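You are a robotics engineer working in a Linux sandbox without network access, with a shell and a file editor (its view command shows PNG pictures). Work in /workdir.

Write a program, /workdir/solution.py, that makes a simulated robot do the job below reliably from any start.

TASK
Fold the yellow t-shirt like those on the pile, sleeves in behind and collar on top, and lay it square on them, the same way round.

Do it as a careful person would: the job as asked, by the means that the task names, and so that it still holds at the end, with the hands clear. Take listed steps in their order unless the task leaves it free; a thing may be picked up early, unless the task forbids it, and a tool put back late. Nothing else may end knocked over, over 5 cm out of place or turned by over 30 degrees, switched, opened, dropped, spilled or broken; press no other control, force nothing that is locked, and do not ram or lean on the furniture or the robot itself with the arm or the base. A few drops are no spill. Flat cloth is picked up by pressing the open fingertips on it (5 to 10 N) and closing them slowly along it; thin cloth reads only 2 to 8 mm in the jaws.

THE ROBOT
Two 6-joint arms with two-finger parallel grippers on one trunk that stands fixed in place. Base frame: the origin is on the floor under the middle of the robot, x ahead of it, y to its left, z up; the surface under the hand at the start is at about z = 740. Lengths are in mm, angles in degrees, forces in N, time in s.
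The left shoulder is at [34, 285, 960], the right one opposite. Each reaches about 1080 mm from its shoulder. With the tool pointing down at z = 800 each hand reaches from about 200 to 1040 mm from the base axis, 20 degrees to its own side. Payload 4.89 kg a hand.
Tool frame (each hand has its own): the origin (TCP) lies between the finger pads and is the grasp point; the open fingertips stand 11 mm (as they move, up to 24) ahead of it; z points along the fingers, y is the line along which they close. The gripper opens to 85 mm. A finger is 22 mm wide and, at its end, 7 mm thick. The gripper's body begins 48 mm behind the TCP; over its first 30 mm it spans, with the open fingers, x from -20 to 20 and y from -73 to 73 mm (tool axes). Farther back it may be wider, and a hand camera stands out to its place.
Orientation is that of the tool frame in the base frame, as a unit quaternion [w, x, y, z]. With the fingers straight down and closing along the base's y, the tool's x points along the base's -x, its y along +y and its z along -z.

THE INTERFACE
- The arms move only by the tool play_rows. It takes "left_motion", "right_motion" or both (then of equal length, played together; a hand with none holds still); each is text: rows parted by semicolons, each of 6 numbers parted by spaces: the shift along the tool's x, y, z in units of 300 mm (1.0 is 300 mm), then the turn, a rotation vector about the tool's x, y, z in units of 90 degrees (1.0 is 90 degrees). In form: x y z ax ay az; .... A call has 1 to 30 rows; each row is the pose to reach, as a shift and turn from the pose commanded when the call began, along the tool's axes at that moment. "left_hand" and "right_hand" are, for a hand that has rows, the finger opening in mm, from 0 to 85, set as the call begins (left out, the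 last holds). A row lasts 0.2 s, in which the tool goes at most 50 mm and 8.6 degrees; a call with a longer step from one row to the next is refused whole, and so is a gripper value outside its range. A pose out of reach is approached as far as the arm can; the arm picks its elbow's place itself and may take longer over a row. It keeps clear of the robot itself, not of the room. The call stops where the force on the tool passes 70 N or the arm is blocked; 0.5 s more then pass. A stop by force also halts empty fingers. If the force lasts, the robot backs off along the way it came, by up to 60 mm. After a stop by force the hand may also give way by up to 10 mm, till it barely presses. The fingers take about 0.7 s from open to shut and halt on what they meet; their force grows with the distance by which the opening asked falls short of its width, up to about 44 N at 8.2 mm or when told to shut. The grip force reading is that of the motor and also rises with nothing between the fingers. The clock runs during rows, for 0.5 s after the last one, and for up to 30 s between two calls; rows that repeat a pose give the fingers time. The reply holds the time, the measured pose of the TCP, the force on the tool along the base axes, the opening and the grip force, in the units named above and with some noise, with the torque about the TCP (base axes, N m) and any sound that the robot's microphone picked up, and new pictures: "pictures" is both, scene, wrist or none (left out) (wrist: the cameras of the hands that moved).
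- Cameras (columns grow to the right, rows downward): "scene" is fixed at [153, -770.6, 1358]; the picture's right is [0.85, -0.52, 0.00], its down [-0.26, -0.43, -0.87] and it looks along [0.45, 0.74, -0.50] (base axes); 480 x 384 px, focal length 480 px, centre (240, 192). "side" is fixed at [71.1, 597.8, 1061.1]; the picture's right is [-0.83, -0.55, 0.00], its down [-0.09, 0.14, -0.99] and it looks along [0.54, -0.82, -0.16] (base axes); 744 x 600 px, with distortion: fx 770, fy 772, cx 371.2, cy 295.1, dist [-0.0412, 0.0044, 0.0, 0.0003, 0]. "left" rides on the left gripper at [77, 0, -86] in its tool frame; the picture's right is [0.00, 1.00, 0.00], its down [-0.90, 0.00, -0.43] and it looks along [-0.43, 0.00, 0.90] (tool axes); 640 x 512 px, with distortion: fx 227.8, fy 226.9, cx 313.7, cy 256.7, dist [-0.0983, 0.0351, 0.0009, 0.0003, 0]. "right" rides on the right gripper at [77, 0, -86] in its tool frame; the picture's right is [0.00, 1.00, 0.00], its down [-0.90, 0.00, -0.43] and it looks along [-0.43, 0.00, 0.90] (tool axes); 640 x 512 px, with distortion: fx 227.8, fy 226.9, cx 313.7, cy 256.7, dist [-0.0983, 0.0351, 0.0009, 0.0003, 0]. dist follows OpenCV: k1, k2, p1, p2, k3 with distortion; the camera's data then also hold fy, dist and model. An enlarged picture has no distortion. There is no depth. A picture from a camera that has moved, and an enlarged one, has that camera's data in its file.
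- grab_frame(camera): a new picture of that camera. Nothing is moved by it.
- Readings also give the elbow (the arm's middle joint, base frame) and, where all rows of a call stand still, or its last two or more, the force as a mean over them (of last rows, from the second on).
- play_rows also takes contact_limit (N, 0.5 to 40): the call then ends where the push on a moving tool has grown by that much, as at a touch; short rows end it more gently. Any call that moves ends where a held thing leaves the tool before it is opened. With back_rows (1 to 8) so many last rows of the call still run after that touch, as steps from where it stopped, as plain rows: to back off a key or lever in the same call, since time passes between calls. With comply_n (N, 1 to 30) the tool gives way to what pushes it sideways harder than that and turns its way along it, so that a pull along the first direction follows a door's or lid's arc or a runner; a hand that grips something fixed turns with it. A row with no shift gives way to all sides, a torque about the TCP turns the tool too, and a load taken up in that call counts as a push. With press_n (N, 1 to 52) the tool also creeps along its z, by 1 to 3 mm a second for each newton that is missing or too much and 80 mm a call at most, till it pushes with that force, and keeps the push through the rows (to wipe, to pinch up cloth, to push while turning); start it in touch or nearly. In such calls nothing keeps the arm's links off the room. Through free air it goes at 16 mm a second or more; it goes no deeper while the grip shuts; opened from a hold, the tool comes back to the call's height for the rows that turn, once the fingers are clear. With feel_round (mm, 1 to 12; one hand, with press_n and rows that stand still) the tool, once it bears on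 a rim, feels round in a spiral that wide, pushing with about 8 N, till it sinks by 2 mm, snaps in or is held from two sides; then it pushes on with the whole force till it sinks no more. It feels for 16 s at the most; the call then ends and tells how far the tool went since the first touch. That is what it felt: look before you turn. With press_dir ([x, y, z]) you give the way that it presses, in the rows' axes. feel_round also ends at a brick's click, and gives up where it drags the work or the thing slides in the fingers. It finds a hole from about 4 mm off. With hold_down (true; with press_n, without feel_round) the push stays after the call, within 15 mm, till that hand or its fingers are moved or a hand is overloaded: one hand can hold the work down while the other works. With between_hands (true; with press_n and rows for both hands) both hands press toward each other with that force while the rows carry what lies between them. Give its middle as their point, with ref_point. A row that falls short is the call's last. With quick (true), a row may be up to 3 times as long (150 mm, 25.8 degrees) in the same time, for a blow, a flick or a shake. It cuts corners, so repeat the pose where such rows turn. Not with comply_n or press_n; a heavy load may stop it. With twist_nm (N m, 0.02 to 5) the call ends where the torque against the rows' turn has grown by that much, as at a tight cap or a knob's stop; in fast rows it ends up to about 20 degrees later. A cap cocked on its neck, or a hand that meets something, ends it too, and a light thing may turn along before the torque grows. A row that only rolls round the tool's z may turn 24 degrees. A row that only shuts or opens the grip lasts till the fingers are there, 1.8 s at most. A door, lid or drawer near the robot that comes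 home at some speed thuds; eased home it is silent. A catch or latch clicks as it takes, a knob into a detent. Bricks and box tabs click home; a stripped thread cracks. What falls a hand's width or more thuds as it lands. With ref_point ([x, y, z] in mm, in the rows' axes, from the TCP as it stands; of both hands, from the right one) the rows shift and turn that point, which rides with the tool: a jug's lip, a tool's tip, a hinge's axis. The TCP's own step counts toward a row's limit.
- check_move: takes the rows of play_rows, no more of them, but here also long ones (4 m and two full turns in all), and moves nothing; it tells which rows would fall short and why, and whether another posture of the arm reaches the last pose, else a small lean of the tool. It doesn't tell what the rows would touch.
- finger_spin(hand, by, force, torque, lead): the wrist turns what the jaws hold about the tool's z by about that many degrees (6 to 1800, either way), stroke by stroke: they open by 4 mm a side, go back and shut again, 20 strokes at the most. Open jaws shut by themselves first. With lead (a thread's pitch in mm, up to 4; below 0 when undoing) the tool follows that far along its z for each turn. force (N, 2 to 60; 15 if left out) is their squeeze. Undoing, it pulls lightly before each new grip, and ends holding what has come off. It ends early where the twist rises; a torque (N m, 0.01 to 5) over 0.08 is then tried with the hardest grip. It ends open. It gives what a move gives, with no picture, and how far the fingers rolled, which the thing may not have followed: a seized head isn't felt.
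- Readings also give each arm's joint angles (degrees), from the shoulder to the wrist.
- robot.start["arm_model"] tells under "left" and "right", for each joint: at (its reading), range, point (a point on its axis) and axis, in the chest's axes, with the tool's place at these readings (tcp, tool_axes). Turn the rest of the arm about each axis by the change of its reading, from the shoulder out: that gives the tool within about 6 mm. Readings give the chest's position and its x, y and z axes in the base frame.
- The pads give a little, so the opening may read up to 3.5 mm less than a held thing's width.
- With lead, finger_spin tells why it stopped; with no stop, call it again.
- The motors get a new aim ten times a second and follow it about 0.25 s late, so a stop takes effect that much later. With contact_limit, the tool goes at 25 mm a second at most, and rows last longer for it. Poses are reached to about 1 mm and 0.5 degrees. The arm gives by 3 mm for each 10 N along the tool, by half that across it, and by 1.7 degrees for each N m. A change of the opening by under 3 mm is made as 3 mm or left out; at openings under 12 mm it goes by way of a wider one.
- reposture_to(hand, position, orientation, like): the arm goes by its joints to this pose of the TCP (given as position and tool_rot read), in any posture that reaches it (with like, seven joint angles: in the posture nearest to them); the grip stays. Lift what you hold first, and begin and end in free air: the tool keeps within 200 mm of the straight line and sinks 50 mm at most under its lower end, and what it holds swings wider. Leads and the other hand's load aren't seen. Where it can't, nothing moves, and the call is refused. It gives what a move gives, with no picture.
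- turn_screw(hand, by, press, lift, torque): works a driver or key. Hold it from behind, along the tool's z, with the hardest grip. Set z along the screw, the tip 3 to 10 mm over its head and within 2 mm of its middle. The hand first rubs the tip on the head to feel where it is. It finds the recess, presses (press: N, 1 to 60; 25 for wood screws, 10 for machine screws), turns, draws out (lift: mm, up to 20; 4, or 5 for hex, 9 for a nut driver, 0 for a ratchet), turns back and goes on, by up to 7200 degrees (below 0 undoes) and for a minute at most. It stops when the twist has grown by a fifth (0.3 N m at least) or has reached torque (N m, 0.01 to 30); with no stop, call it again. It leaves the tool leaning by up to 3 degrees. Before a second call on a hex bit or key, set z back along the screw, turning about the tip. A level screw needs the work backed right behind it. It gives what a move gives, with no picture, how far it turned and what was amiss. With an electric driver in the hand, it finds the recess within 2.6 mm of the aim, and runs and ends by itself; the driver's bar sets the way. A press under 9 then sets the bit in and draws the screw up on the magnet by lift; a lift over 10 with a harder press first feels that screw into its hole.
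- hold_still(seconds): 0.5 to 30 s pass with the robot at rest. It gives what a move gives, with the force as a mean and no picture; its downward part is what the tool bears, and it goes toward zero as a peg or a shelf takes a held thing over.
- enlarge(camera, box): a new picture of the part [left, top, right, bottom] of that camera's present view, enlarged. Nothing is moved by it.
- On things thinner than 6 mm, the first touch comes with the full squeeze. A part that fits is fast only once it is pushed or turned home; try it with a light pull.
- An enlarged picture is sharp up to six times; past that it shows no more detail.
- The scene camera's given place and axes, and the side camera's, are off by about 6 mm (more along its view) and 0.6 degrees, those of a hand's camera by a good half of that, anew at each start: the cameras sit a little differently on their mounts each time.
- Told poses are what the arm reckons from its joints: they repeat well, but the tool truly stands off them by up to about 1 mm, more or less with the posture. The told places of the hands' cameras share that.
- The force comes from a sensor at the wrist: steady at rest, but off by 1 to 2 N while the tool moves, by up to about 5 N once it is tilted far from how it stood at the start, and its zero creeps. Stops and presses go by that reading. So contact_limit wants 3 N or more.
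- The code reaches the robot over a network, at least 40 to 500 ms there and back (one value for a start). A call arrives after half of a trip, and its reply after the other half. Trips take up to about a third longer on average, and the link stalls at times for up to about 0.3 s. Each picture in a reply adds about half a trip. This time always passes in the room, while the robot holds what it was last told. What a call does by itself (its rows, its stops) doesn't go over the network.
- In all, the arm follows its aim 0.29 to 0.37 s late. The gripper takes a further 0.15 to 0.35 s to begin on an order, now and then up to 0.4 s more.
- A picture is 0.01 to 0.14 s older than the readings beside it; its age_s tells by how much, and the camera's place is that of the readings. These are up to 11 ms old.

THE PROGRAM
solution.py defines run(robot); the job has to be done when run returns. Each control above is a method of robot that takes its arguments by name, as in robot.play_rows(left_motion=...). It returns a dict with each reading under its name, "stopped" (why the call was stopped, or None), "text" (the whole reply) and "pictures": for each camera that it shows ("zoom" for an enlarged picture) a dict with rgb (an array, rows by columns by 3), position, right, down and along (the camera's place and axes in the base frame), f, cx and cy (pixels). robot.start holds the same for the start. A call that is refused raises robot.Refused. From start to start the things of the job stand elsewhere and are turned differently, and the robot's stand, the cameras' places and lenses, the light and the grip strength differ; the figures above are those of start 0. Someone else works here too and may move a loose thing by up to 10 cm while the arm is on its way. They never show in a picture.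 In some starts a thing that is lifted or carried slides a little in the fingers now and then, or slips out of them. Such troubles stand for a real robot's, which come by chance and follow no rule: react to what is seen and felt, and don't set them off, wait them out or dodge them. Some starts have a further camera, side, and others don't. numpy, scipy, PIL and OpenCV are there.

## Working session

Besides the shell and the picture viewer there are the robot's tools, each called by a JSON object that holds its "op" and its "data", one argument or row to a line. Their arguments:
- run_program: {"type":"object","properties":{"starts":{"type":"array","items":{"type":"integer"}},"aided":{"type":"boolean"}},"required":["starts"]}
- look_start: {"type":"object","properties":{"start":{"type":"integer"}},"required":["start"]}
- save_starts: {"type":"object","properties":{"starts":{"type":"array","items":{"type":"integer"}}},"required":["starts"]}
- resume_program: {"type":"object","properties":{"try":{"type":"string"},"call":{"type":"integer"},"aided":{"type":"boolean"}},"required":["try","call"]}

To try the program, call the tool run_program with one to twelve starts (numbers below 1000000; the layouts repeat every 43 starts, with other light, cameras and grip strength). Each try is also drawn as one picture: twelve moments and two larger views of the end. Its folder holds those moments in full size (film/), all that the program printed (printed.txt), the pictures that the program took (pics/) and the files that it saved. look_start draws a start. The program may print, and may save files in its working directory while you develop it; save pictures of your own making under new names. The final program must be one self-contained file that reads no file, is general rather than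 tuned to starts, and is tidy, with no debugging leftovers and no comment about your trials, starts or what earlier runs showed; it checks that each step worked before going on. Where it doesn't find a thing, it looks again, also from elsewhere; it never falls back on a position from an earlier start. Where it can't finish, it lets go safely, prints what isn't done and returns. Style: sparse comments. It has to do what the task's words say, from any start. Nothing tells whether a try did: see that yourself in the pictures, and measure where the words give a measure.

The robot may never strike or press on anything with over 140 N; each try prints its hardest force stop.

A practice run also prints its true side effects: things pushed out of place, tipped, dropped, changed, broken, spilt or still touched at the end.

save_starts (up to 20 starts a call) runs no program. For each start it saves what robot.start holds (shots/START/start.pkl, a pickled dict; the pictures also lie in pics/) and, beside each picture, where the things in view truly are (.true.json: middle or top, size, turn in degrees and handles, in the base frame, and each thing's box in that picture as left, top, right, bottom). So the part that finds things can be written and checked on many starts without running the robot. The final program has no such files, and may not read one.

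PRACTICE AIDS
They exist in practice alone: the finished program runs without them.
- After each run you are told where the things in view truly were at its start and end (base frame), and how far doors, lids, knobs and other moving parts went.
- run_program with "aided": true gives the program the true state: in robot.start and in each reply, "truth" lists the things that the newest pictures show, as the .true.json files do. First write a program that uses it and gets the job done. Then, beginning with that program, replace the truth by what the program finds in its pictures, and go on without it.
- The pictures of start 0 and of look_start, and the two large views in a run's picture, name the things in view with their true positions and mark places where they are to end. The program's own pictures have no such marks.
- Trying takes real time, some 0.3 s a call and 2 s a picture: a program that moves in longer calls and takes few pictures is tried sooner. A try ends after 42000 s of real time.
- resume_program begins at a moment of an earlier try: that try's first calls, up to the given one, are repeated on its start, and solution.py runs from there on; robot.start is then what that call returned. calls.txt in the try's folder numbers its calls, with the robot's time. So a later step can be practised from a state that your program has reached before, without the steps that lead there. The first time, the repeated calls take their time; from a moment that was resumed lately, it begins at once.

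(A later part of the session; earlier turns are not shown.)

```bash
cd /workdir/dev && cat > main.py <<'E'
"""Folds the yellow t-shirt like those on the pile and lays it square on them.

The shirt lies back up. Its sides are folded in and its hem is folded up to the
collar. The pack is then turned round on the table, lifted by the fold with both
hands and drawn over the pile, which brings the collar on top.
"""
import cv2
import numpy as np
from scipy.ndimage import distance_transform_edt, map_coordinates
from scipy.optimize import least_squares
from scipy.spatial import cKDTree
from scipy.spatial.transform import Rotation
from scipy.stats import theilslopes

HANDS = ('left', 'right')
SIDE = {'left': 1, 'right': -1}
OTHER = {'left': 'right', 'right': 'left'}
UP = np.array([0.0, 0.0, 1.0])

TABLE = 740.0
TIP = 24.0          # ends of the nearly shut fingers, ahead of the TCP
OPEN = 85.0
EMPTY = 0.7         # shut jaws read less than this with nothing in them
CELL = 1.5          # grid of the top views
THICKNESS = 21.0    # of a folded t-shirt
TAPER = 8.0         # the hem half is folded narrower, to stay hidden underneath
LOOKOUTS = ((600, 0), (550, -400), (550, 400), (420, 0), (750, 0))


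class Trouble(Exception):
    pass


class Stopped(Trouble):
    pass


# ---------------------------------------------------------------- geometry

def unit(v):
    return np.asarray(v, float) / np.linalg.norm(v)


def at(xy, z=0.0):
    return np.array([xy[0], xy[1], z], float)


def heading(v):
    return float(np.degrees(np.arctan2(v[1], v[0])))


def wrap(angle, period=360.0):
    return (angle + period / 2) % period - period / 2


def turn(axis, angle):
    return Rotation.from_rotvec(unit(axis) * np.radians(angle)).as_matrix()


def down(yaw):
    return turn(UP, yaw) @ np.diag([-1.0, 1.0, -1.0])


class Frame:
    """Level axes: u along the heading, v to its left."""

    def __init__(self, origin, yaw):
        self.origin, self.yaw = np.asarray(origin, float)[:2], yaw
        self.u = turn(UP, yaw)[:2, 0]
        self.v = turn(UP, yaw)[:2, 1]

    def __call__(self, u, v):
        return self.origin + u * self.u + v * self.v

    def local(self, points):
        offset = np.asarray(points)[..., :2] - self.origin
        return offset @ self.u, offset @ self.v


class Outline:
    """A garment's rim, with axes from the middle of its straight end to its collar end."""

    def __init__(self, rim, yaw, straight=0.8):
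        self.rim = rim
        for _ in range(3):
            axes = Frame(rim.mean(axis=0), yaw)
            u, v = axes.local(rim)
            share = (u - u.min()) / np.ptp(u)
            flank = (share > 0.1) & (share < straight)
            mid = (v[flank].min() + v[flank].max()) / 2
            sides = {s: self.line(u, v, flank & (s * (v - mid) > 0)) for s in (1, -1)}
            yaw += np.degrees(np.arctan((sides[1][0] + sides[-1][0]) / 2))
        skew, base = self.line(v, u, (share < 0.3) & (abs(v - mid) < 0.35 * np.ptp(v[flank])))
        self.corner = {}
        for s, (slope, offset) in sides.items():
            across = offset + slope * base
            self.corner[s] = axes(base + skew * across, across)
        collar = v[u > u.max() - 16]
        self.neck = axes(u.max(), (collar.min() + collar.max()) / 2)
        self.axes = Frame((self.corner[1] + self.corner[-1]) / 2, yaw)
        self.end = Frame(self.axes.origin, heading(self.corner[1] - self.corner[-1]) - 90)
        self.end_width = np.linalg.norm(self.corner[1] - self.corner[-1])
        self.width = sides[1][1] - sides[-1][1]
        self.length = self.axes.local(rim)[0].max()
        self.middle = Frame(self.axes(self.length / 2, 0), yaw)

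    @staticmethod
    def line(x, y, chosen):
        if chosen.sum() < 8:
            raise Trouble('the garment shows no straight edges')
        return theilslopes(y[chosen], x[chosen])[:2]

    def overhang(self):
        u, v = self.axes.local(self.rim)
        return max(-u.min(), abs(v).max() - self.width / 2)


def centroid(rim):
    m = cv2.moments(rim.astype(np.float32))
    return np.array([m['m10'], m['m01']]) / m['m00']


def area(rim):
    return cv2.contourArea(rim.astype(np.float32))


def collar_heading(rim):
    """The heading of a flat or folded t-shirt: along its mirror line, to the narrower end."""
    tree, middle = cKDTree(rim), centroid(rim)

    def lopsided(yaw):
        axes = Frame(middle, yaw)
        return tree.query(rim[::3] - 2 * np.outer(axes.local(rim[::3])[1], axes.v))[0].mean()

    yaw = min(range(180), key=lopsided)
    u, v = Frame(middle, yaw).local(rim)
    backwards = np.ptp(v[u > u.max() - 10]) > np.ptp(v[u < u.min() + 10])
    return wrap(yaw + 180.0 * backwards)


# ---------------------------------------------------------------- vision

class View:
    """A hand camera's picture, down to the row where the fingers begin."""

    def __init__(self, hand, reply):
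        picture = reply['pictures'][hand]
        self.hand = hand
        self.focal = np.array([picture['f'], picture.get('fy', picture['f'])])
        self.centre = np.array([picture['cx'], picture['cy']])
        self.dist = np.asarray(picture.get('dist', np.zeros(5)), float)
        self.told = (np.asarray(picture['position'], float),
                     np.column_stack([picture[k] for k in ('right', 'down', 'along')]))
        self.origin, self.axes = self.told
        clear = 0.12 if reply[hand + '_opening'] > 75 else 0.06
        rgb = picture['rgb'][:int(self.centre[1] + clear * self.focal[1])].astype(np.float32)
        rgb = cv2.GaussianBlur(rgb, (0, 0), 0.8) + 4
        self.tint = rgb / rgb.sum(axis=2, keepdims=True)

    def remount(self, error):
        origin, axes = self.told
        self.origin = origin + axes @ error[:3]
        self.axes = axes @ Rotation.from_rotvec(error[3:], degrees=True).as_matrix()
        return self

    def yellow(self):
        red, green, blue = np.moveaxis(self.tint, 2, 0)
        return (red - blue > 0.16) & (red > green) & (green > blue + 0.05)

    def other_colours(self):
        table = np.median(self.tint[~self.yellow()], axis=0)
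        return ((np.linalg.norm(self.tint - table, axis=2) > 0.095)
                & (np.linalg.norm(self.tint - 1 / 3, axis=2) > 0.065) & ~self.yellow())

    def pixels(self, points):
        x, y, depth = np.moveaxis((points - self.origin) @ self.axes, -1, 0)
        x, y = x / np.maximum(depth, 1), y / np.maximum(depth, 1)
        r2 = np.minimum(x * x + y * y, 5)
        k1, k2, p1, p2, k3 = self.dist
        gain = 1 + r2 * (k1 + r2 * (k2 + r2 * k3)) + 2 * (p1 * y + p2 * x) * (r2 < 5)
        return np.stack([x * gain + p2 * r2, y * gain + p1 * r2], axis=-1) * self.focal + self.centre

    def shows(self, pixels, margin=1):
        limit = np.array(self.tint.shape[1::-1]) - 1 - margin
        return ((pixels > margin) & (pixels < limit)).all(axis=-1)

    def on_level(self, pixels, z):
        plain = cv2.undistortPoints(((pixels - self.centre) / self.focal)[:, None], np.eye(3), self.dist)
        rays = np.column_stack([plain[:, 0], np.ones(len(pixels))]) @ self.axes.T
        return self.origin + rays * ((z - self.origin[2]) / rays[:, 2:])


class TopView:
    """Where a colour lies on a level; each spot is taken from the camera most nearly over it."""

    def __init__(self, views, colour, middle, z, radius=420):
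        self.corner = np.asarray(middle[:2], float) - radius
        steps = np.arange(0, 2 * radius, CELL)
        x, y = np.meshgrid(self.corner[0] + steps, self.corner[1] + steps)
        points = np.dstack([x, y, np.full_like(x, z)])
        self.mask = np.zeros(x.shape, np.uint8)
        nearest = np.full(x.shape, np.inf)
        for view in views:
            pixels = view.pixels(points)
            away = np.hypot(x - view.origin[0], y - view.origin[1])
            better = view.shows(pixels) & (away < nearest)
            found = cv2.remap(colour(view).astype(np.float32), pixels.astype(np.float32), None, cv2.INTER_LINEAR)
            self.mask[better] = found[better] > 0.5
            nearest[better] = away[better]
        self.seen = np.isfinite(nearest)

    def rims(self, least=15000):
        mask = cv2.morphologyEx(self.mask, cv2.MORPH_OPEN, np.ones((3, 3), np.uint8))
        contours = cv2.findContours(mask, cv2.RETR_EXTERNAL, cv2.CHAIN_APPROX_NONE)[0]
        rims = [self.corner + CELL * c[:, 0] for c in contours]
        return sorted((rim for rim in rims if area(rim) > least), key=area, reverse=True)

    def differs_from(self, rim):
        expected = np.zeros_like(self.mask)
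        cv2.fillPoly(expected, [np.round((rim - self.corner) / CELL).astype(np.int32)], 1)
        wrong = ((expected != self.mask) & self.seen).astype(np.uint8)
        return cv2.erode(wrong, np.ones((7, 7), np.uint8)).sum() > 20


def calibrate(views):
    """Finds how each hand's camera sits on its mount, by making its views of the flat shirt agree."""
    edges, fields = [], []
    for view in views:
        mask = view.yellow()
        contours = cv2.findContours(mask.astype(np.uint8), cv2.RETR_EXTERNAL, cv2.CHAIN_APPROX_NONE)[0]
        if not contours:
            return None
        edge = max(contours, key=cv2.contourArea)[::3, 0].astype(float)
        edges.append(edge[view.shows(edge, 4)])
        fields.append(cv2.GaussianBlur(distance_transform_edt(~mask) - distance_transform_edt(mask) + mask,
                                       (0, 0), 1))

    def carried(i, j):
        return views[j].pixels(views[i].on_level(edges[i], TABLE + 3))

    pairs = [(i, j, views[j].shows(carried(i, j), 12))
             for i in range(len(views)) for j in range(len(views)) if i != j]
    spread = np.array([3.0, 3.0, 5.0, 0.4, 0.4, 0.4])

    def mounts(x):
        return {'left': x[:6] * spread, 'right': x[6:] * spread}

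    def misfit(x):
        for view in views:
            view.remount(mounts(x)[view.hand])
        return np.concatenate([x] + [map_coordinates(fields[j], carried(i, j)[shared].T[::-1], order=1, mode='nearest')
                                     for i, j, shared in pairs])

    fit = least_squares(misfit, np.zeros(12), loss='soft_l1', max_nfev=25)
    return mounts(fit.x) if np.percentile(abs(fit.fun), 90) < 1.5 and abs(fit.x).max() < 4 else None


# ---------------------------------------------------------------- motion

class Arms:
    """Moves the hands; a pose is (place of the fingertips, rotation matrix)."""

    def __init__(self, robot):
        self.robot = robot
        self.reply = robot.start
        self.shoulder = {h: np.add(robot.start['chest position'], robot.start['arm_model'][h]['point'][0])
                         for h in HANDS}

    def pose(self, hand):
        w, x, y, z = self.reply[hand + '_tool_rot']
        rotation = Rotation.from_quat([x, y, z, w]).as_matrix()
        return self.reply[hand + '_position'] + TIP * rotation[:, 2], rotation

    def holds(self, hand):
        return EMPTY < self.reply[hand + '_opening'] < 15

    def stretch(self, hand, tip, rotation):
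        """How far the forearm's end would be from the shoulder."""
        wrist = tip - 266 * rotation[:, 2] - self.shoulder[hand]
        swing = heading(wrist) + SIDE[hand] * np.degrees(np.arcsin(134 / max(np.hypot(*wrist[:2]), 135)))
        plane = Frame((0, 0), swing)
        end = wrist - 100 * unit(np.cross(rotation[:, 2], at(plane.v)))
        return np.hypot(end[:2] @ plane.u, end[2])

    def within_reach(self, hand, tip, rotation, most=57):
        """The rotation, leaned no more than the arm needs to get there; None if it can't."""
        axis = np.cross(tip - self.shoulder[hand], UP)
        way = 1 if self.stretch(hand, tip, rotation) > 500 else -1
        for lean in range(most + 1):
            leaned = turn(axis, way * lean) @ rotation
            if 175 <= self.stretch(hand, tip, leaned) <= 790 + 0.4 * lean:
                return leaned
        return None

    def play(self, rows, grip=None, **options):
        for hand, steps in rows.items():
            options[hand + '_motion'] = '; '.join(' '.join('%.5f' % n for n in row) for row in steps)
            if grip is not None:
                options[hand + '_hand'] = float(grip)
        self.reply = self.robot.play_rows(**options)
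        if self.reply['stopped']:
            raise Stopped(self.reply['stopped'])

    def stay(self, hands, rows=1, **options):
        self.play({h: np.zeros((rows, 6)) for h in hands}, **options)

    def move(self, paths, step=45.0, grip=None, pictures='none', **options):
        """Takes the hands through their lists of poses together, by so many mm a row."""
        tracks = self.sample(paths, step)
        count = len(next(iter(tracks.values())))
        for first in range(0, count, 30):
            rows = {h: [self.row(h, *pose) for pose in track[first:first + 30]] for h, track in tracks.items()}
            self.play(rows, None if first else grip, pictures=pictures if first + 30 >= count else 'none', **options)

    def shift(self, hands, offsets, **options):
        self.move({h: [(self.pose(h)[0] + offset, self.pose(h)[1]) for offset in offsets] for h in hands}, **options)

    def row(self, hand, tip, rotation):
        start, axes = self.pose(hand)
        shift = axes.T @ (tip - start - TIP * (rotation[:, 2] - axes[:, 2]))
        return np.append(shift / 300, Rotation.from_matrix(axes.T @ rotation).as_rotvec(degrees=True) / 90)

    def sample(self, paths, step):
        legs = {}
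        for hand, path in paths.items():
            knots = [self.pose(hand)] + [(tip, self.within_reach(hand, tip, r)) for tip, r in path]
            if any(r is None for _, r in knots):
                raise Trouble('the %s hand cannot reach that far' % hand)
            legs[hand] = [(p, r, q - p, Rotation.from_matrix(r.T @ s).as_rotvec())
                          for (p, r), (q, s) in zip(knots, knots[1:])]
        rows = np.max([[max(np.linalg.norm(shift) / step, np.degrees(np.linalg.norm(spin)) / 8, 1e-3)
                        for _, _, shift, spin in leg] for leg in legs.values()], axis=0)
        ends = np.cumsum(rows)
        tracks = {h: [] for h in legs}
        for t in np.linspace(0, ends[-1], int(np.ceil(ends[-1])) + 1)[1:]:
            i = min(np.searchsorted(ends, t), len(ends) - 1)
            share = 1 - (ends[i] - t) / rows[i]
            for hand, leg in legs.items():
                tip, rotation, shift, spin = leg[i]
                tracks[hand].append((tip + share * shift, rotation @ Rotation.from_rotvec(share * spin).as_matrix()))
        return tracks


def abreast(hand, yaw, lean, pitch=0.0):
    """For hands side by side: jaws closing along the heading, camera and wrist leaning outward.

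    A positive pitch points the fingers along the heading."""
    axes = Frame((0, 0), yaw)
    return turn(at(axes.v), -pitch) @ turn(at(axes.u), -SIDE[hand] * lean) @ down(yaw - SIDE[hand] * 90)


# ---------------------------------------------------------------- the job

class Job:
    LEAN = {'left': 15.0, 'right': 4.0}
    PITCH = 0.0

    def __init__(self, robot):
        self.arms = Arms(robot)
        self.mounts = {h: np.zeros(6) for h in HANDS}
        self.flat = self.shirt = self.pile = self.pile_top = None

    # looking

    def views(self, hands=HANDS):
        return [View(h, self.arms.reply).remount(self.mounts[h]) for h in hands]

    def travel(self, goals, **options):
        """Up from the work, sideways, then to the goals, so that the hands pass each other clear."""
        paths = {}
        for hand, (goal, rotation) in goals.items():
            tip, now = self.arms.pose(hand)
            z = max(tip[2], TABLE + 130)
            paths[hand] = [(at(tip, z), now), (at((0.7 * tip[0] + 0.3 * goal[0], goal[1]), max(z, goal[2] - 100)), rotation),
                           (goal, rotation)]
        self.arms.move(paths, **options)

    def look_from(self, place, height, apart=130, inward=0):
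        self.travel({h: (at(place(32, SIDE[h] * apart), TABLE + height), down(place.yaw - SIDE[h] * inward))
                     for h in HANDS}, grip=OPEN, pictures='wrist')
        return self.views()

    def yellow_rim(self, place, height, level):
        """Looks down on the shirt, and again from over its middle if it lies elsewhere."""
        place = Frame(place.origin, np.clip(wrap(place.yaw, 180), -35, 35))
        lookouts = list(LOOKOUTS)
        for _ in range(8):
            rims = TopView(self.look_from(place, height), View.yellow, place.origin, TABLE + level).rims()
            if rims:
                u, v = place.local(rims[0])
                middle = place((u.min() + u.max()) / 2, (v.min() + v.max()) / 2)
                if abs(place.local(middle)[0]) < 25 and abs(place.local(middle)[1]) < 110:
                    return rims[0]
                place = Frame(middle, place.yaw)
            elif lookouts:
                place, height = Frame(lookouts.pop(0), 0), 400
        raise Trouble('the yellow t-shirt is not to be seen')

    def see_shirt(self, straight):
        self.shirt = Outline(self.yellow_rim(self.shirt.middle, 400, 4), self.shirt.axes.yaw, straight)
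        return self.shirt

    def see_pack(self, expected):
        rim = self.yellow_rim(expected, 280, 11)
        yaw = expected.yaw + wrap(cv2.minAreaRect(rim.astype(np.float32))[2] - expected.yaw, 90)
        self.shirt = Outline(rim, yaw)
        return self.shirt

    def find_shirt(self):
        place = Frame(LOOKOUTS[0], 0)
        for _ in range(3):
            rim = self.yellow_rim(place, 420, 3)
            place = Frame(centroid(rim), collar_heading(rim))
            if abs(place.yaw) > 60:
                raise Trouble('the t-shirt does not lie with its hem toward the robot')
            mounts = calibrate(self.views() + self.look_from(place, 190, 110, 80) + self.look_from(place, 330, 190, -40))
            if mounts:
                self.mounts = mounts
                break
        self.flat = self.shirt = Outline(self.yellow_rim(place, 400, 3), place.yaw, 0.5)

    def pile_rim(self, view, near, z, radius):
        """The nearest patch of another colour that has the size and shape of a folded t-shirt."""
        rims = [rim for rim in TopView([view], View.other_colours, near, z, radius).rims(0.1 * area(self.flat.rim))
                if 0.8 * area(cv2.convexHull(rim.astype(np.float32))) < area(rim) < 0.5 * area(self.flat.rim)]
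        return min(rims, key=lambda rim: np.linalg.norm(centroid(rim) - near), default=None)

    def look_down(self, place, z):
        """One hand's view from straight over a place, with the other hand out of the way."""
        hand = 'left' if place.origin[1] > 0 else 'right'
        aside = (550, place.origin[1] - SIDE[hand] * 400)
        self.travel({hand: (at(place(50, 0), z), down(place.yaw)), OTHER[hand]: (at(aside, z), down(0))},
                    grip=OPEN, pictures='wrist')
        return self.views([hand])[0]

    def find_pile(self):
        known = [self.pile.middle.origin] if self.pile else []
        for lookout in (None,) + LOOKOUTS:
            if lookout:
                self.look_from(Frame(lookout, 0), 400)
            rims = [self.pile_rim(view, self.flat.middle.origin, TABLE + 30, 750) for view in self.views()]
            places = sorted((centroid(rim) for rim in rims if rim is not None),
                            key=lambda place: np.linalg.norm(place - self.flat.middle.origin))
            for place in known + places:
                if self.measure_pile(place):
                    return
            known = []
        raise Trouble('the pile is not to be seen')

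    def measure_pile(self, place):
        """Crosses the sight lines to the top garment from beside and from above for its height."""
        beside = self.look_down(Frame(place - (0, np.sign(place[1]) * 200), 0), TABLE + 340)
        first = self.pile_rim(beside, place, TABLE + 30, 350)
        if first is None:
            return False
        place = centroid(first)
        above = self.look_down(Frame(place, 0), TABLE + 280)
        second = self.pile_rim(above, place, TABLE + 30, 350)
        if second is None or abs(area(first) / area(second) - 1) > 0.2:
            return False
        rays = [at(centroid(rim), TABLE + 30) - view.origin for rim, view in ((first, beside), (second, above))]
        reach, miss = np.linalg.lstsq(np.column_stack([rays[0], -rays[1]]), above.origin - beside.origin, rcond=None)[:2]
        level = above.origin[2] + reach[1] * rays[1][2]
        rim = self.pile_rim(above, place, level, 350)
        if rim is None or miss.sum() > 8 ** 2 or not TABLE < level < TABLE + 150:
            return False
        self.pile, self.pile_top = Outline(rim, collar_heading(rim)), level + THICKNESS / 2
        if abs(self.pile.axes.yaw) > 60:
            raise Trouble('the collars on the pile do not point away from the robot')
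        return True

    # handling cloth

    def pinch(self, grips, gap, level):
        """Closes the fingers on the cloth; False, with the hands raised, if it has moved or is missed."""
        arms, hands = self.arms, list(grips)
        arms.move({h: [(at((tip[0], arms.pose(h)[0][1]), TABLE + 220), r), (tip + 60 * UP, r), (tip, r)]
                   for h, (tip, r) in grips.items()}, grip=gap, pictures='wrist')
        if not any(TopView([view], View.yellow, grips[view.hand][0], TABLE + level, 100).differs_from(self.shirt.rim)
                   for view in self.views(hands)):
            arms.stay(hands, 5, press_n=7.5)
            arms.stay(hands, 3, grip=0, press_n=7.5)
            if all(arms.holds(h) for h in hands):
                return True
            arms.stay(hands, grip=gap)
        arms.shift(hands, [60 * UP])
        return False

    def release(self, hands, way, stroke=35):
        """Opens a little and strokes the edge that was held flat."""
        self.arms.stay(hands, grip=25)
        self.arms.shift(hands, [at(5 * way, 4), at(stroke * way, 4), at((stroke + 10) * way, 50)], step=15)

    def fold_over(self, arcs, way, step):
        """Lays the held edge over; if it slips out before the top of the arc, lays it back."""
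        arms, hand = self.arms, next(iter(arcs))
        start = {h: arms.pose(h) for h in arcs}
        while True:
            try:
                arms.move(arcs, step)
                return self.release(list(arcs), way)
            except Stopped:
                if all(arms.holds(h) for h in arcs):
                    raise
            done = int(np.argmin([np.linalg.norm(tip - arms.pose(hand)[0]) for tip, _ in arcs[hand]]))
            if start and done < 0.6 * len(arcs[hand]):
                arcs, way = {h: arc[done::-1] + [(start[h][0] + 5 * UP, start[h][1])] for h, arc in arcs.items()}, -way
            else:
                arcs = {h: arc[done:] for h, arc in arcs.items()}
            if start is None and any(arms.holds(h) for h in arcs):
                raise Trouble('the fold was stopped twice')
            start = None

    def slide(self, source, target, level, force):
        """Presses the open fingers on the pack and carries its middle from one frame to the other."""
        arms = self.arms
        hand = 'left' if source.origin[1] > 0 else 'right'
        angle = wrap(target.yaw - source.yaw)
        yaw = wrap(source.yaw, 180) - (90 * np.sign(angle) if abs(angle) > 60 else 0)
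        aside = at((550, source.origin[1] - SIDE[hand] * 380), level + 260)
        self.travel({hand: (at(source.origin, level + 90), down(yaw)), OTHER[hand]: (aside, down(0))}, grip=OPEN)
        arms.move({hand: [(at(source.origin, level + 2), down(yaw))]}, step=25)
        arms.stay([hand], 4, press_n=force)
        for shares in ((0.25, 0.5), (0.75, 1.0)):
            z = arms.pose(hand)[0][2]
            arms.move({hand: [(at(source.origin + s * (target.origin - source.origin), z), down(yaw + s * angle))
                              for s in shares]}, step=12, press_n=force)
        arms.shift([hand], [80 * UP])

    # the steps

    def fold_sides(self):
        for side in (-1, 1):
            for attempt in range(5):
                axes, edges = self.lying_out(side)
                if not edges:
                    break
                if attempt == 4:
                    raise Trouble('a side does not stay folded in')
                self.fold_side(side, axes, edges)
                self.see_shirt(0.5)

    def lying_out(self, side):
        """The shirt's axes, and for hem and sleeve, if not folded in yet: (edge, outward, bite, crease)."""
        shirt, half = self.shirt, self.pile.width / 2
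        hem = shirt.end.origin
        for s in (-1, 1):
            if s * (shirt.corner[s] - shirt.neck) @ shirt.end.v > self.flat.end_width / 2 - 25:
                hem = shirt.corner[s] - s * shirt.end.v * self.flat.end_width / 2
        axes = Frame(hem, heading(shirt.neck - hem))
        u, v = axes.local(shirt.rim)
        sleeve_hand = 'left' if side > 0 else 'right'
        edges = {}
        out = (side * v)[abs(u - 28) < 8].max()
        if out > half + 20:
            edges[OTHER[sleeve_hand]] = (axes(28, side * out), side * axes.v, 22, half + 6 - TAPER)
        tip = shirt.rim[np.argmax(np.where(u > shirt.length / 2, side * v + 0.25 * u, -np.inf))]
        if side * axes.local(tip)[1] > half + 25:
            near = shirt.rim[np.linalg.norm(shirt.rim - tip, axis=1) < 60]
            edges[sleeve_hand] = (tip, unit(tip - centroid(near)), 30, half + 6 - TAPER / 5)
        return axes, edges

    def fold_side(self, side, axes, edges, gap=34):
        drag = gap / 2 - 2      # the closing fingers draw the whole shirt outward
        grips, arcs = {}, {}
        for hand, (edge, outward, bite, crease) in edges.items():
            sleeve = SIDE[hand] == side
            skew = wrap(heading(outward) - axes.yaw - side * 90)
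            spot = edge - (bite - gap / 2) * outward
            grips[hand] = (at(spot, TABLE + 6), down(axes.yaw + skew))
            radius = side * axes.local(edge - bite * outward)[1] - crease
            landing = 14 if sleeve and side > 0 else 10
            arcs[hand] = [(at(axes(axes.local(spot)[0] + 4 * sleeve * min(t, 1), side * (crease + drag + radius * np.cos(t))),
                              TABLE + 2 + 0.9 * radius * np.sin(t) + landing * t / np.pi),
                           down(axes.yaw + skew * np.cos(t))) for t in np.linspace(0, np.pi, 13)[1:]]
        if self.pinch(grips, gap, 3):
            self.fold_over(arcs, -side * axes.v, 25)

    def fold_hem(self, gap=32, bite=24):
        for _ in range(4):
            strip = self.shirt = Outline(self.shirt.rim, self.shirt.axes.yaw)
            if strip.overhang() > 30 or strip.length < 0.9 * self.flat.length:
                raise Trouble('the folded sides do not make a straight strip')
            axes, half = strip.axes, strip.end_width / 2 - 17
            crease = strip.length / 2 - 11
            radius, drag = crease - bite, gap / 2 - 2
            grips = {h: (at(axes(bite - gap / 2, SIDE[h] * half), TABLE + 10), abreast(h, axes.yaw, 4, 8)) for h in HANDS}
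            arcs = {h: [(at(axes(crease - drag - radius * np.cos(t) - 10 * t / np.pi, SIDE[h] * (half + 3 * min(t, 1))),
                            TABLE + 3 + 0.9 * radius * np.sin(t) + 18 * t / np.pi),
                         abreast(h, axes.yaw, 4, -25 * t / np.pi)) for t in np.linspace(0, np.pi, 19)[1:]] for h in HANDS}
            if self.pinch(grips, gap, 5):
                self.fold_over(arcs, axes.u, 30)
            if self.see_shirt(0.8).length < 0.7 * self.flat.length:
                return self.check_pack()
        raise Trouble('the hem does not stay folded up')

    def check_pack(self):
        pack, pile = self.shirt, self.pile
        if max(abs(pack.length - pile.length), abs(pack.width - pile.width), pack.overhang()) > 35:
            raise Trouble('the folded t-shirt is not the shape of those on the pile')

    def turn_round(self):
        """Turns the pack, where the table is known to be free, till its fold points as the pile's collars do."""
        target = Frame(self.flat.middle.origin, self.pile.axes.yaw + 180)
        for _ in range(3):
            self.slide(self.shirt.middle, target, TABLE, 5)
            self.see_pack(target)
            self.check_pack()
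            if abs(wrap(self.shirt.axes.yaw - target.yaw)) < 20:
                return
        raise Trouble('the folded t-shirt does not turn')

    def carrying(self, axes, u, z, half, pitch=0.0):
        """Both hands' poses on the fold. Near the trunk the wrists lean away from it, clear of the shoulders."""
        nearest = min(axes(u, half)[0], axes(u, -half)[0] + 60)
        pitch = min(pitch, max((nearest - 390) / 3.0, -42))
        return {h: (at(axes(u, SIDE[h] * half), z), abreast(h, axes.yaw, self.LEAN[h], pitch)) for h in HANDS}

    def laying(self, length, half):
        """Poses that trail the hanging pack over the pile from its collar end and set the fold down last."""
        axes, last = self.pile.axes, 23 + (self.pile.length - length) / 2
        for first in np.arange(length + 15, length / 2, -5):
            over = self.carrying(axes, first, self.pile_top + length, half, self.PITCH)
            if all(self.arms.within_reach(h, *over[h], most=int(42 - 0.6 * self.PITCH)) is not None for h in HANDS):
                break
        return [over] + [self.carrying(axes, first + s * (last - first),
                                       self.pile_top + 16 + (length - 58) * (1 - s ** 1.4) ** 0.85, half, self.PITCH)
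                         for s in np.linspace(0, 1, 13)]

    def carry(self, poses, step):
        self.arms.move({h: [pose[h] for pose in poses] for h in HANDS}, step)
        if not all(self.arms.holds(h) for h in HANDS):
            raise Stopped('the t-shirt slipped out of a hand')

    def stack(self, gap=48, bite=30):
        for _ in range(4):
            pack = self.shirt
            fold, half = Frame(pack.end.origin, wrap(pack.end.yaw + 180)), pack.end_width / 2 - 24
            grips = {h: (at(fold(gap / 2 - bite, SIDE[h] * half), TABLE + 16 + 11 * np.sin(np.radians(self.LEAN[h]))),
                         abreast(h, fold.yaw, self.LEAN[h], -15)) for h in HANDS}
            if self.pinch(grips, gap, 11):
                break
            self.see_pack(pack.middle)
            self.check_pack()
        else:
            raise Trouble('the fingers get no hold on the fold')
        half += 3
        back, high = -0.65 * pack.length, self.pile_top + pack.length
        lift = [self.carrying(fold, back * (1 - np.cos(t)) - 10, TABLE + 8 + (pack.length - 35) * np.sin(t), half)
                for t in np.linspace(0, np.pi / 2, 10)[1:]] + [self.carrying(fold, back - 10, high, half)]
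        self.carry(lift, 25)
        lay = self.laying(pack.length, half)
        start, goal = fold(back - 10, 0), (lay[0]['left'][0] + lay[0]['right'][0])[:2] / 2
        self.carry([self.carrying(Frame(start + s * (goal - start), fold.yaw + s * (self.pile.axes.yaw - fold.yaw)), 0, high, half, s * self.PITCH)
                    for s in np.linspace(0, 1, 13)[1:]], 30)
        self.carry(lay[1:], 22)
        self.release(HANDS, -self.pile.axes.u, 25)

    def see_stacked(self):
        middle = self.pile.middle
        view = self.look_down(middle, self.pile_top + 250)
        rims = TopView([view], View.yellow, middle.origin, self.pile_top + 12).rims()
        if not rims:
            raise Trouble('the t-shirt is not on the pile')
        self.shirt = Outline(rims[0], middle.yaw)
        return self.shirt

    def square_up(self):
        for _ in range(3):
            pack, goal = self.see_stacked(), self.pile.middle
            if np.linalg.norm(pack.middle.origin - goal.origin) < 9 and abs(wrap(pack.middle.yaw - goal.yaw)) < 4:
                return
            self.slide(pack.middle, goal, self.pile_top, 3)


def run(robot):
    job = Job(robot)
    steps = [('finding the t-shirt', job.find_shirt), ('finding the pile', job.find_pile),
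             ('folding the sides in', job.fold_sides), ('folding the hem up', job.fold_hem),
             ('turning it round', job.turn_round), ('laying it on the pile', job.stack),
             ('squaring it on the pile', job.square_up)]
    for number, (_, step) in enumerate(steps):
        try:
            step()
        except (Trouble, robot.Refused) as why:
            print('Not done: %s (%s).' % (', '.join(name for name, _ in steps[number:]), why))
            return
E
cat > dbg.py <<'E'

# ======== development only
import time, pickle, traceback
T0 = time.time(); NPIC = [0]; TRUTH = {}
KEY = {(496,-127):0,(561,61):1,(594,-41):2,(551,34):3,(546,-40):4,(684,58):5,(674,49):6,(669,-69):7,(576,52):8,(540,-65):9,(533,-178):10,(522,-49):11,(549,24):12,(524,-53):13,(598,34):14,(698,112):15,(566,-70):16,(502,41):17,(621,43):18,(536,-22):19,(593,-4):20,(600,-8):21,(625,218):22,(553,45):23,(667,120):24,(584,30):25,(588,-32):26,(625,42):27,(625,-3):28,(603,-46):29}
def note(reply):
    for t in reply.get('truth') or []: TRUTH[t['name'].split()[-2]] = t
def layout():
    c = TRUTH['yellow']['centre']
    return KEY[min(KEY, key=lambda q: np.hypot(q[0] - c[0], q[1] - c[1]))]
def log(A, tag):
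    r = A.reply
    print(tag, 't=%.1f' % r['clock'], r['stopped'] or '', *['| %s p=%s F=%s o=%s g=%s tilt=%d' % (h[0], np.round(A.pose(h)[0]).astype(int).tolist(), np.round(r[h + '_contact_force']).astype(int).tolist(), r[h + '_opening'], r[h + '_grasp_force'], np.degrees(np.arccos(min(1, -A.pose(h)[1][2, 2])))) for h in HANDS])
_play = Arms.play
def play(self, rows, grip=None, **o):
    try: _play(self, rows, grip, **o)
    finally:
        note(self.reply)
        log(self, '  ' + '/'.join(f.name for f in traceback.extract_stack()[-4:-1] if f.name not in ('move', 'stay', 'run')))
Arms.play = play
def save(tag, rgb):
    NPIC[0] += 1
    cv2.imwrite('d%02d_%s.jpg' % (NPIC[0], tag), np.ascontiguousarray(rgb[:, :, ::-1]), [1, 92])
def ortho(job, hand, tag, F, z, r=280, rims=()):
    view = job.views([hand])[0]
    U, V = np.meshgrid(np.arange(r, -r, -1.), np.arange(r, -r, -1.), indexing='ij')
    P = F.origin + U[..., None] * F.u + V[..., None] * F.v
    im = cv2.remap(np.ascontiguousarray(job.arms.reply['pictures'][hand]['rgb']), view.pixels(np.dstack([P, np.full_like(U, z)])).astype('f4'), None, cv2.INTER_CUBIC)
    for rim, col in zip(rims, ((255, 0, 0), (255, 255, 255))):
        u, v = F.local(rim[::3]); ok = (abs(u) < r - 1) & (abs(v) < r - 1)
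        im[np.round(r - u[ok]).astype(int), np.round(r - v[ok]).astype(int)] = col
    save(tag, im)
def loc(F, p):
    return np.round(np.stack(F.local(np.array(p, float)), -1)).astype(int).tolist()
def show(tag, o, F=None):
    print(tag, 'origin', o.axes.origin.round(1), 'yaw %.1f endyaw %.1f L %.1f W %.1f endW %.1f over %.1f neck' % (o.axes.yaw, wrap(o.end.yaw - o.axes.yaw), o.length, o.width, o.end_width, o.overhang()), loc(o.axes, o.neck), 'real %d' % (time.time() - T0))
    sh = TRUTH.get('yellow'); F = F or o.axes
    if sh: print('   TRUE', tag, 'corners', loc(F, sh['corners']), 'own', loc(F, sh['own_corners']), [int(c[2]) for c in sh['own_corners']], 'neck', loc(F, sh['neck']), 'top', sh['top_z'], sh['lies_open'])
def zoom(job, tag, F, u0, u1, w, z0, z1, camera='side'):
    cam = job.arms.robot.start['pictures'].get(camera)
    if cam is None: return
    d = np.array([at(F(a, b), z) for a in (u0, u1) for b in (-w, w) for z in (z0, z1)]) - cam['position']
    a, b = cam['cx'] + cam['f'] * (d @ cam['right']) / (d @ cam['along']), cam['cy'] + cam['f'] * (d @ cam['down']) / (d @ cam['along'])
    h, w = cam['rgb'].shape[:2]
    try: save(tag, job.arms.robot.enlarge(camera=camera, box=[int(max(0, a.min())), int(max(0, b.min())), int(min(w, a.max())), int(min(h, b.max()))])['pictures']['zoom']['rgb'])
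    except Exception as e: print('zoom failed')
def after(name, extra):
    old = getattr(Job, name)
    def new(self, *a, **k):
        out = old(self, *a, **k); extra(self); return out
    setattr(Job, name, new)
def seen(job):
    show('SEEN', job.shirt); ortho(job, 'right', 'seen', Frame(job.shirt.middle.origin, wrap(job.shirt.middle.yaw, 180)), 746, 280, [job.shirt.rim])
def piled(job):
    p = job.pile
    print('PILE', p.middle.origin.round(1), 'yaw %.1f L %.1f W %.1f top %.1f' % (p.axes.yaw, p.length, p.width, job.pile_top), *(['ERR', loc(Frame(TRUTH['blue']['centre'], p.axes.yaw), p.middle.origin), round(p.axes.yaw - TRUTH['blue']['yaw'] - 90, 1)] if 'blue' in TRUTH else []))
def stacked(job):
    print('OFFSET', loc(job.pile.middle, job.shirt.middle.origin), round(job.shirt.axes.yaw - job.pile.axes.yaw, 1))
    show('END', job.shirt, Frame(TRUTH['blue']['centre'], TRUTH['blue']['yaw'] + 90) if 'blue' in TRUTH else None)
    ortho(job, 'right', 'end', job.pile.middle, job.pile_top + 12, 170, [job.shirt.rim, job.pile.rim])
after('find_shirt', lambda j: (print('MOUNTS', {h: m.round(2).tolist() for h, m in j.mounts.items()}), seen(j)))
after('see_shirt', seen); after('see_pack', seen); after('find_pile', piled); after('see_stacked', stacked)
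def oblique(job, tag):
    o = job.pile.middle
    job.travel({'right': (at(o(50, 0), 1030), down(0)), 'left': (at(o.origin + [40, 340], 850), turn([1, 0, 0], -50) @ down(-90))}, grip=OPEN)
    save(tag, job.arms.robot.enlarge(camera='left', box=[180, 160, 450, 330])['pictures']['zoom']['rgb'][::-1, ::-1])
E
cat > dry.py <<'E'
def run(robot):
    note(robot.start)
    job = Job(robot)
    try:
        job.find_shirt(); job.find_pile()
        job.pile_top += 12
        job.look_from(job.flat.middle, 280)
        fold = Frame(job.flat.middle.origin, job.pile.axes.yaw)
        both = lambda poses, **o: job.arms.move({h: [p[h] for p in poses] for h in HANDS}, **o)
        both([job.carrying(fold, -40, 1000, 69)], grip=5)
        lay = job.laying(224, 69)
        start, goal = fold(-40, 0), (lay[0]['left'][0] + lay[0]['right'][0])[:2] / 2
        both([job.carrying(Frame(start + s * (goal - start), fold.yaw), 0, job.pile_top + 224, 69) for s in np.linspace(0, 1, 13)[1:]], pictures='wrist')
        print('OVER first', loc(job.pile.middle, goal), 'miss', [np.linalg.norm(job.arms.pose(h)[0] - lay[0][h][0]).round() for h in HANDS])
        both(lay[1:], step=22)
        print('LAID miss', [np.linalg.norm(job.arms.pose(h)[0] - lay[-1][h][0]).round() for h in HANDS])
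        job.release(HANDS, -job.pile.axes.u, 25)
        job.look_down(job.pile.middle, job.pile_top + 250)
        oblique(job, 'obl')
    except Exception:
        print('FAILED', traceback.format_exc()[-900:])
    print(' ' * 3000)
E
cat main.py dbg.py dry.py > ../solution.py && cd .. && python3 -c "import solution" && python3 -c "import scipy; print(scipy.__version__)"
```

```text
1.16.1
```

{"op": "run_program", "data": {
  "starts": [0,4,7,10,11,15,16,22,26,28,5,23],
  "aided": true
}}

```text
start 0: the program ran to its end; ended at 50 s after 17 calls; force stops 0; side effects: none; picture: runs/009_start0/film.png
truly, at the start (base frame, mm): yellow t-shirt middle [496.0, -127.0, 742.0], its own corners (two of the hem, then the upper outer ends) [[254.0, -278.0, 742.0], [276.0, 54.0, 742.0], [627.0, 117.0, 743.0], [594.0, -387.0, 743.0]], the middle of its top edge [698.0, -141.0, 742.0], 100% lying open; folded blue t-shirt middle [363.0, -546.0, 771.0], turned -122.0 degrees; folded grey t-shirt middle [372.0, -543.0, 750.0], turned -124.0 degrees
truly, at the end (base frame, mm): yellow t-shirt middle [496.0, -127.0, 742.0], its own corners (two of the hem, then the upper outer ends) [[254.0, -278.0, 742.0], [276.0, 54.0, 742.0], [627.0, 117.0, 743.0], [594.0, -387.0, 743.0]], the middle of its top edge [698.0, -141.0, 742.0], 100% lying open; folded blue t-shirt middle [363.0, -546.0, 771.0], turned -122.0 degrees; folded grey t-shirt middle [372.0, -543.0, 750.0], turned -124.0 degrees

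start 4: the program ran to its end; ended at 51 s after 16 calls; force stops 0; side effects: none; picture: runs/009_start4/film.png
truly, at the start (base frame, mm): yellow t-shirt middle [546.0, -40.0, 742.0], its own corners (two of the hem, then the upper outer ends) [[333.0, -230.0, 742.0], [298.0, 101.0, 742.0], [633.0, 223.0, 743.0], [687.0, -279.0, 743.0]], the middle of its top edge [747.0, -18.0, 742.0], 100% lying open; folded blue t-shirt middle [404.0, -566.0, 771.0], turned -97.0 degrees; folded grey t-shirt middle [414.0, -569.0, 750.0], turned -99.0 degrees
truly, at the end (base frame, mm): yellow t-shirt middle [546.0, -40.0, 742.0], its own corners (two of the hem, then the upper outer ends) [[333.0, -230.0, 742.0], [298.0, 101.0, 742.0], [633.0, 223.0, 743.0], [687.0, -279.0, 743.0]], the middle of its top edge [747.0, -18.0, 742.0], 100% lying open; folded blue t-shirt middle [404.0, -566.0, 771.0], turned -97.0 degrees; folded grey t-shirt middle [414.0, -569.0, 750.0], turned -99.0 degrees

start 7: the program ran to its end; ended at 45 s after 16 calls; force stops 0; side effects: none; picture: runs/009_start7/film.png
truly, at the start (base frame, mm): yellow t-shirt middle [669.0, -69.0, 742.0], its own corners (two of the hem, then the upper outer ends) [[454.0, -256.0, 742.0], [423.0, 76.0, 742.0], [760.0, 193.0, 743.0], [807.0, -309.0, 743.0]], the middle of its top edge [871.0, -50.0, 742.0], 100% lying open; folded blue t-shirt middle [680.0, -445.0, 771.0], turned -67.0 degrees; folded grey t-shirt middle [688.0, -435.0, 750.0], turned -70.0 degrees
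truly, at the end (base frame, mm): yellow t-shirt middle [669.0, -69.0, 742.0], its own corners (two of the hem, then the upper outer ends) [[454.0, -256.0, 742.0], [423.0, 76.0, 742.0], [760.0, 193.0, 743.0], [807.0, -309.0, 743.0]], the middle of its top edge [871.0, -50.0, 742.0], 100% lying open; folded blue t-shirt middle [680.0, -445.0, 771.0], turned -67.0 degrees; folded grey t-shirt middle [688.0, -435.0, 750.0], turned -70.0 degrees

start 10: the program ran to its end; ended at 42 s after 16 calls; force stops 0; side effects: none; picture: runs/009_start10/film.png
truly, at the start (base frame, mm): yellow t-shirt middle [533.0, -178.0, 742.0], its own corners (two of the hem, then the upper outer ends) [[281.0, -311.0, 742.0], [326.0, 19.0, 742.0], [681.0, 57.0, 743.0], [613.0, -443.0, 743.0]], the middle of its top edge [734.0, -205.0, 742.0], 100% lying open; folded blue t-shirt middle [516.0, -609.0, 771.0], turned -71.0 degrees; folded grey t-shirt middle [524.0, -604.0, 750.0], turned -73.0 degrees
truly, at the end (base frame, mm): yellow t-shirt middle [533.0, -178.0, 742.0], its own corners (two of the hem, then the upper outer ends) [[281.0, -311.0, 742.0], [326.0, 19.0, 742.0], [681.0, 57.0, 743.0], [613.0, -443.0, 743.0]], the middle of its top edge [734.0, -205.0, 742.0], 100% lying open; folded blue t-shirt middle [516.0, -609.0, 771.0], turned -71.0 degrees; folded grey t-shirt middle [524.0, -604.0, 750.0], turned -73.0 degrees

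start 11: the program ran to its end; ended at 49 s after 16 calls; force stops 0; side effects: none; picture: runs/009_start11/film.png
truly, at the start (base frame, mm): yellow t-shirt middle [522.0, -49.0, 742.0], its own corners (two of the hem, then the upper outer ends) [[261.0, -165.0, 742.0], [328.0, 161.0, 742.0], [685.0, 175.0, 743.0], [580.0, -318.0, 741.0]], the middle of its top edge [720.0, -90.0, 742.0], 100% lying open; folded blue t-shirt middle [524.0, -505.0, 771.0], turned -108.0 degrees; folded grey t-shirt middle [534.0, -505.0, 750.0], turned -110.0 degrees
truly, at the end (base frame, mm): yellow t-shirt middle [522.0, -49.0, 742.0], its own corners (two of the hem, then the upper outer ends) [[261.0, -165.0, 742.0], [328.0, 161.0, 742.0], [685.0, 175.0, 743.0], [580.0, -318.0, 741.0]], the middle of its top edge [720.0, -90.0, 742.0], 100% lying open; folded blue t-shirt middle [524.0, -505.0, 771.0], turned -108.0 degrees; folded grey t-shirt middle [534.0, -505.0, 750.0], turned -110.0 degrees

start 15: the program ran to its end; ended at 51 s after 16 calls; force stops 0; side effects: none; picture: runs/009_start15/film.png
truly, at the start (base frame, mm): yellow t-shirt middle [698.0, 112.0, 742.0], its own corners (two of the hem, then the upper outer ends) [[452.0, -32.0, 742.0], [482.0, 299.0, 742.0], [835.0, 353.0, 743.0], [789.0, -149.0, 743.0]], the middle of its top edge [900.0, 94.0, 742.0], 100% lying open; folded blue t-shirt middle [541.0, -356.0, 771.0], turned -103.0 degrees; folded grey t-shirt middle [551.0, -358.0, 750.0], turned -106.0 degrees
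truly, at the end (base frame, mm): yellow t-shirt middle [698.0, 112.0, 742.0], its own corners (two of the hem, then the upper outer ends) [[452.0, -32.0, 742.0], [482.0, 299.0, 742.0], [835.0, 353.0, 743.0], [789.0, -149.0, 743.0]], the middle of its top edge [900.0, 94.0, 742.0], 100% lying open; folded blue t-shirt middle [541.0, -356.0, 771.0], turned -103.0 degrees; folded grey t-shirt middle [551.0, -358.0, 750.0], turned -106.0 degrees

start 16: the program ran to its end; ended at 50 s after 16 calls; force stops 0; side effects: none; picture: runs/009_start16/film.png
truly, at the start (base frame, mm): yellow t-shirt middle [566.0, -70.0, 742.0], its own corners (two of the hem, then the upper outer ends) [[324.0, -221.0, 742.0], [345.0, 111.0, 742.0], [696.0, 175.0, 743.0], [664.0, -329.0, 743.0]], the middle of its top edge [768.0, -82.0, 742.0], 100% lying open; folded blue t-shirt middle [365.0, -429.0, 771.0], turned -89.0 degrees; folded grey t-shirt middle [378.0, -420.0, 750.0], turned -92.0 degrees
truly, at the end (base frame, mm): yellow t-shirt middle [566.0, -70.0, 742.0], its own corners (two of the hem, then the upper outer ends) [[324.0, -221.0, 742.0], [345.0, 111.0, 742.0], [696.0, 175.0, 743.0], [664.0, -329.0, 743.0]], the middle of its top edge [768.0, -82.0, 742.0], 100% lying open; folded blue t-shirt middle [365.0, -429.0, 771.0], turned -89.0 degrees; folded grey t-shirt middle [378.0, -420.0, 750.0], turned -92.0 degrees

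start 22: the program ran to its end; ended at 55 s after 17 calls; force stops 0; side effects: none; picture: runs/009_start22/film.png
truly, at the start (base frame, mm): yellow t-shirt middle [625.0, 218.0, 742.0], its own corners (two of the hem, then the upper outer ends) [[468.0, -20.0, 742.0], [348.0, 290.0, 742.0], [641.0, 495.0, 743.0], [822.0, 24.0, 743.0]], the middle of its top edge [813.0, 291.0, 742.0], 100% lying open; folded blue t-shirt middle [616.0, -327.0, 771.0], turned -93.0 degrees; folded grey t-shirt middle [626.0, -329.0, 750.0], turned -95.0 degrees
truly, at the end (base frame, mm): yellow t-shirt middle [625.0, 218.0, 742.0], its own corners (two of the hem, then the upper outer ends) [[468.0, -20.0, 742.0], [348.0, 290.0, 742.0], [641.0, 495.0, 743.0], [822.0, 24.0, 743.0]], the middle of its top edge [813.0, 291.0, 742.0], 100% lying open; folded blue t-shirt middle [616.0, -327.0, 771.0], turned -93.0 degrees; folded grey t-shirt middle [626.0, -329.0, 750.0], turned -95.0 degrees

start 26: the program ran to its end; ended at 47 s after 16 calls; force stops 0; side effects: none; picture: runs/009_start26/film.png
truly, at the start (base frame, mm): yellow t-shirt middle [588.0, -32.0, 742.0], its own corners (two of the hem, then the upper outer ends) [[364.0, -209.0, 742.0], [348.0, 124.0, 742.0], [690.0, 226.0, 743.0], [714.0, -278.0, 743.0]], the middle of its top edge [790.0, -22.0, 742.0], 100% lying open; folded blue t-shirt middle [648.0, -449.0, 771.0], turned -116.0 degrees; folded grey t-shirt middle [657.0, -445.0, 750.0], turned -119.0 degrees
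truly, at the end (base frame, mm): yellow t-shirt middle [588.0, -32.0, 742.0], its own corners (two of the hem, then the upper outer ends) [[364.0, -209.0, 742.0], [348.0, 124.0, 742.0], [690.0, 226.0, 743.0], [714.0, -278.0, 743.0]], the middle of its top edge [790.0, -22.0, 742.0], 100% lying open; folded blue t-shirt middle [648.0, -449.0, 771.0], turned -116.0 degrees; folded grey t-shirt middle [657.0, -445.0, 750.0], turned -119.0 degrees

start 28: the program ran to its end; ended at 47 s after 16 calls; force stops 0; side effects: none; picture: runs/009_start28/film.png
truly, at the start (base frame, mm): yellow t-shirt middle [625.0, -3.0, 742.0], its own corners (two of the hem, then the upper outer ends) [[449.0, -227.0, 742.0], [356.0, 93.0, 742.0], [665.0, 272.0, 743.0], [806.0, -213.0, 743.0]], the middle of its top edge [820.0, 54.0, 742.0], 100% lying open; folded blue t-shirt middle [411.0, -460.0, 771.0], turned -91.0 degrees; folded grey t-shirt middle [424.0, -454.0, 750.0], turned -93.0 degrees
truly, at the end (base frame, mm): yellow t-shirt middle [625.0, -3.0, 742.0], its own corners (two of the hem, then the upper outer ends) [[449.0, -227.0, 742.0], [356.0, 93.0, 742.0], [665.0, 272.0, 743.0], [806.0, -213.0, 743.0]], the middle of its top edge [820.0, 54.0, 742.0], 100% lying open; folded blue t-shirt middle [411.0, -460.0, 771.0], turned -91.0 degrees; folded grey t-shirt middle [424.0, -454.0, 750.0], turned -93.0 degrees

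start 5: the program ran to its end; ended at 47 s after 17 calls; force stops 0; side effects: none; picture: runs/009_start5/film.png
truly, at the start (base frame, mm): yellow t-shirt middle [684.0, 58.0, 742.0], its own corners (two of the hem, then the upper outer ends) [[553.0, -195.0, 742.0], [402.0, 101.0, 742.0], [672.0, 335.0, 743.0], [901.0, -115.0, 743.0]], the middle of its top edge [865.0, 150.0, 742.0], 100% lying open; folded blue t-shirt middle [559.0, -441.0, 771.0], turned -73.0 degrees; folded grey t-shirt middle [568.0, -428.0, 750.0], turned -75.0 degrees
truly, at the end (base frame, mm): yellow t-shirt middle [684.0, 58.0, 742.0], its own corners (two of the hem, then the upper outer ends) [[553.0, -195.0, 742.0], [402.0, 101.0, 742.0], [672.0, 335.0, 743.0], [901.0, -115.0, 743.0]], the middle of its top edge [865.0, 150.0, 742.0], 100% lying open; folded blue t-shirt middle [559.0, -441.0, 771.0], turned -73.0 degrees; folded grey t-shirt middle [568.0, -428.0, 750.0], turned -75.0 degrees

start 23: the program ran to its end; ended at 45 s after 16 calls; force stops 0; side effects: none; picture: runs/009_start23/film.png
truly, at the start (base frame, mm): yellow t-shirt middle [553.0, 45.0, 742.0], its own corners (two of the hem, then the upper outer ends) [[346.0, -151.0, 742.0], [301.0, 179.0, 742.0], [633.0, 310.0, 743.0], [700.0, -190.0, 743.0]], the middle of its top edge [754.0, 72.0, 742.0], 100% lying open; folded blue t-shirt middle [456.0, -339.0, 771.0], turned -67.0 degrees; folded grey t-shirt middle [463.0, -335.0, 750.0], turned -69.0 degrees
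truly, at the end (base frame, mm): yellow t-shirt middle [553.0, 45.0, 742.0], its own corners (two of the hem, then the upper outer ends) [[346.0, -151.0, 742.0], [301.0, 179.0, 742.0], [633.0, 310.0, 743.0], [700.0, -190.0, 743.0]], the middle of its top edge [754.0, 72.0, 742.0], 100% lying open; folded blue t-shirt middle [456.0, -339.0, 771.0], turned -67.0 degrees; folded grey t-shirt middle [463.0, -335.0, 750.0], turned -69.0 degrees
```

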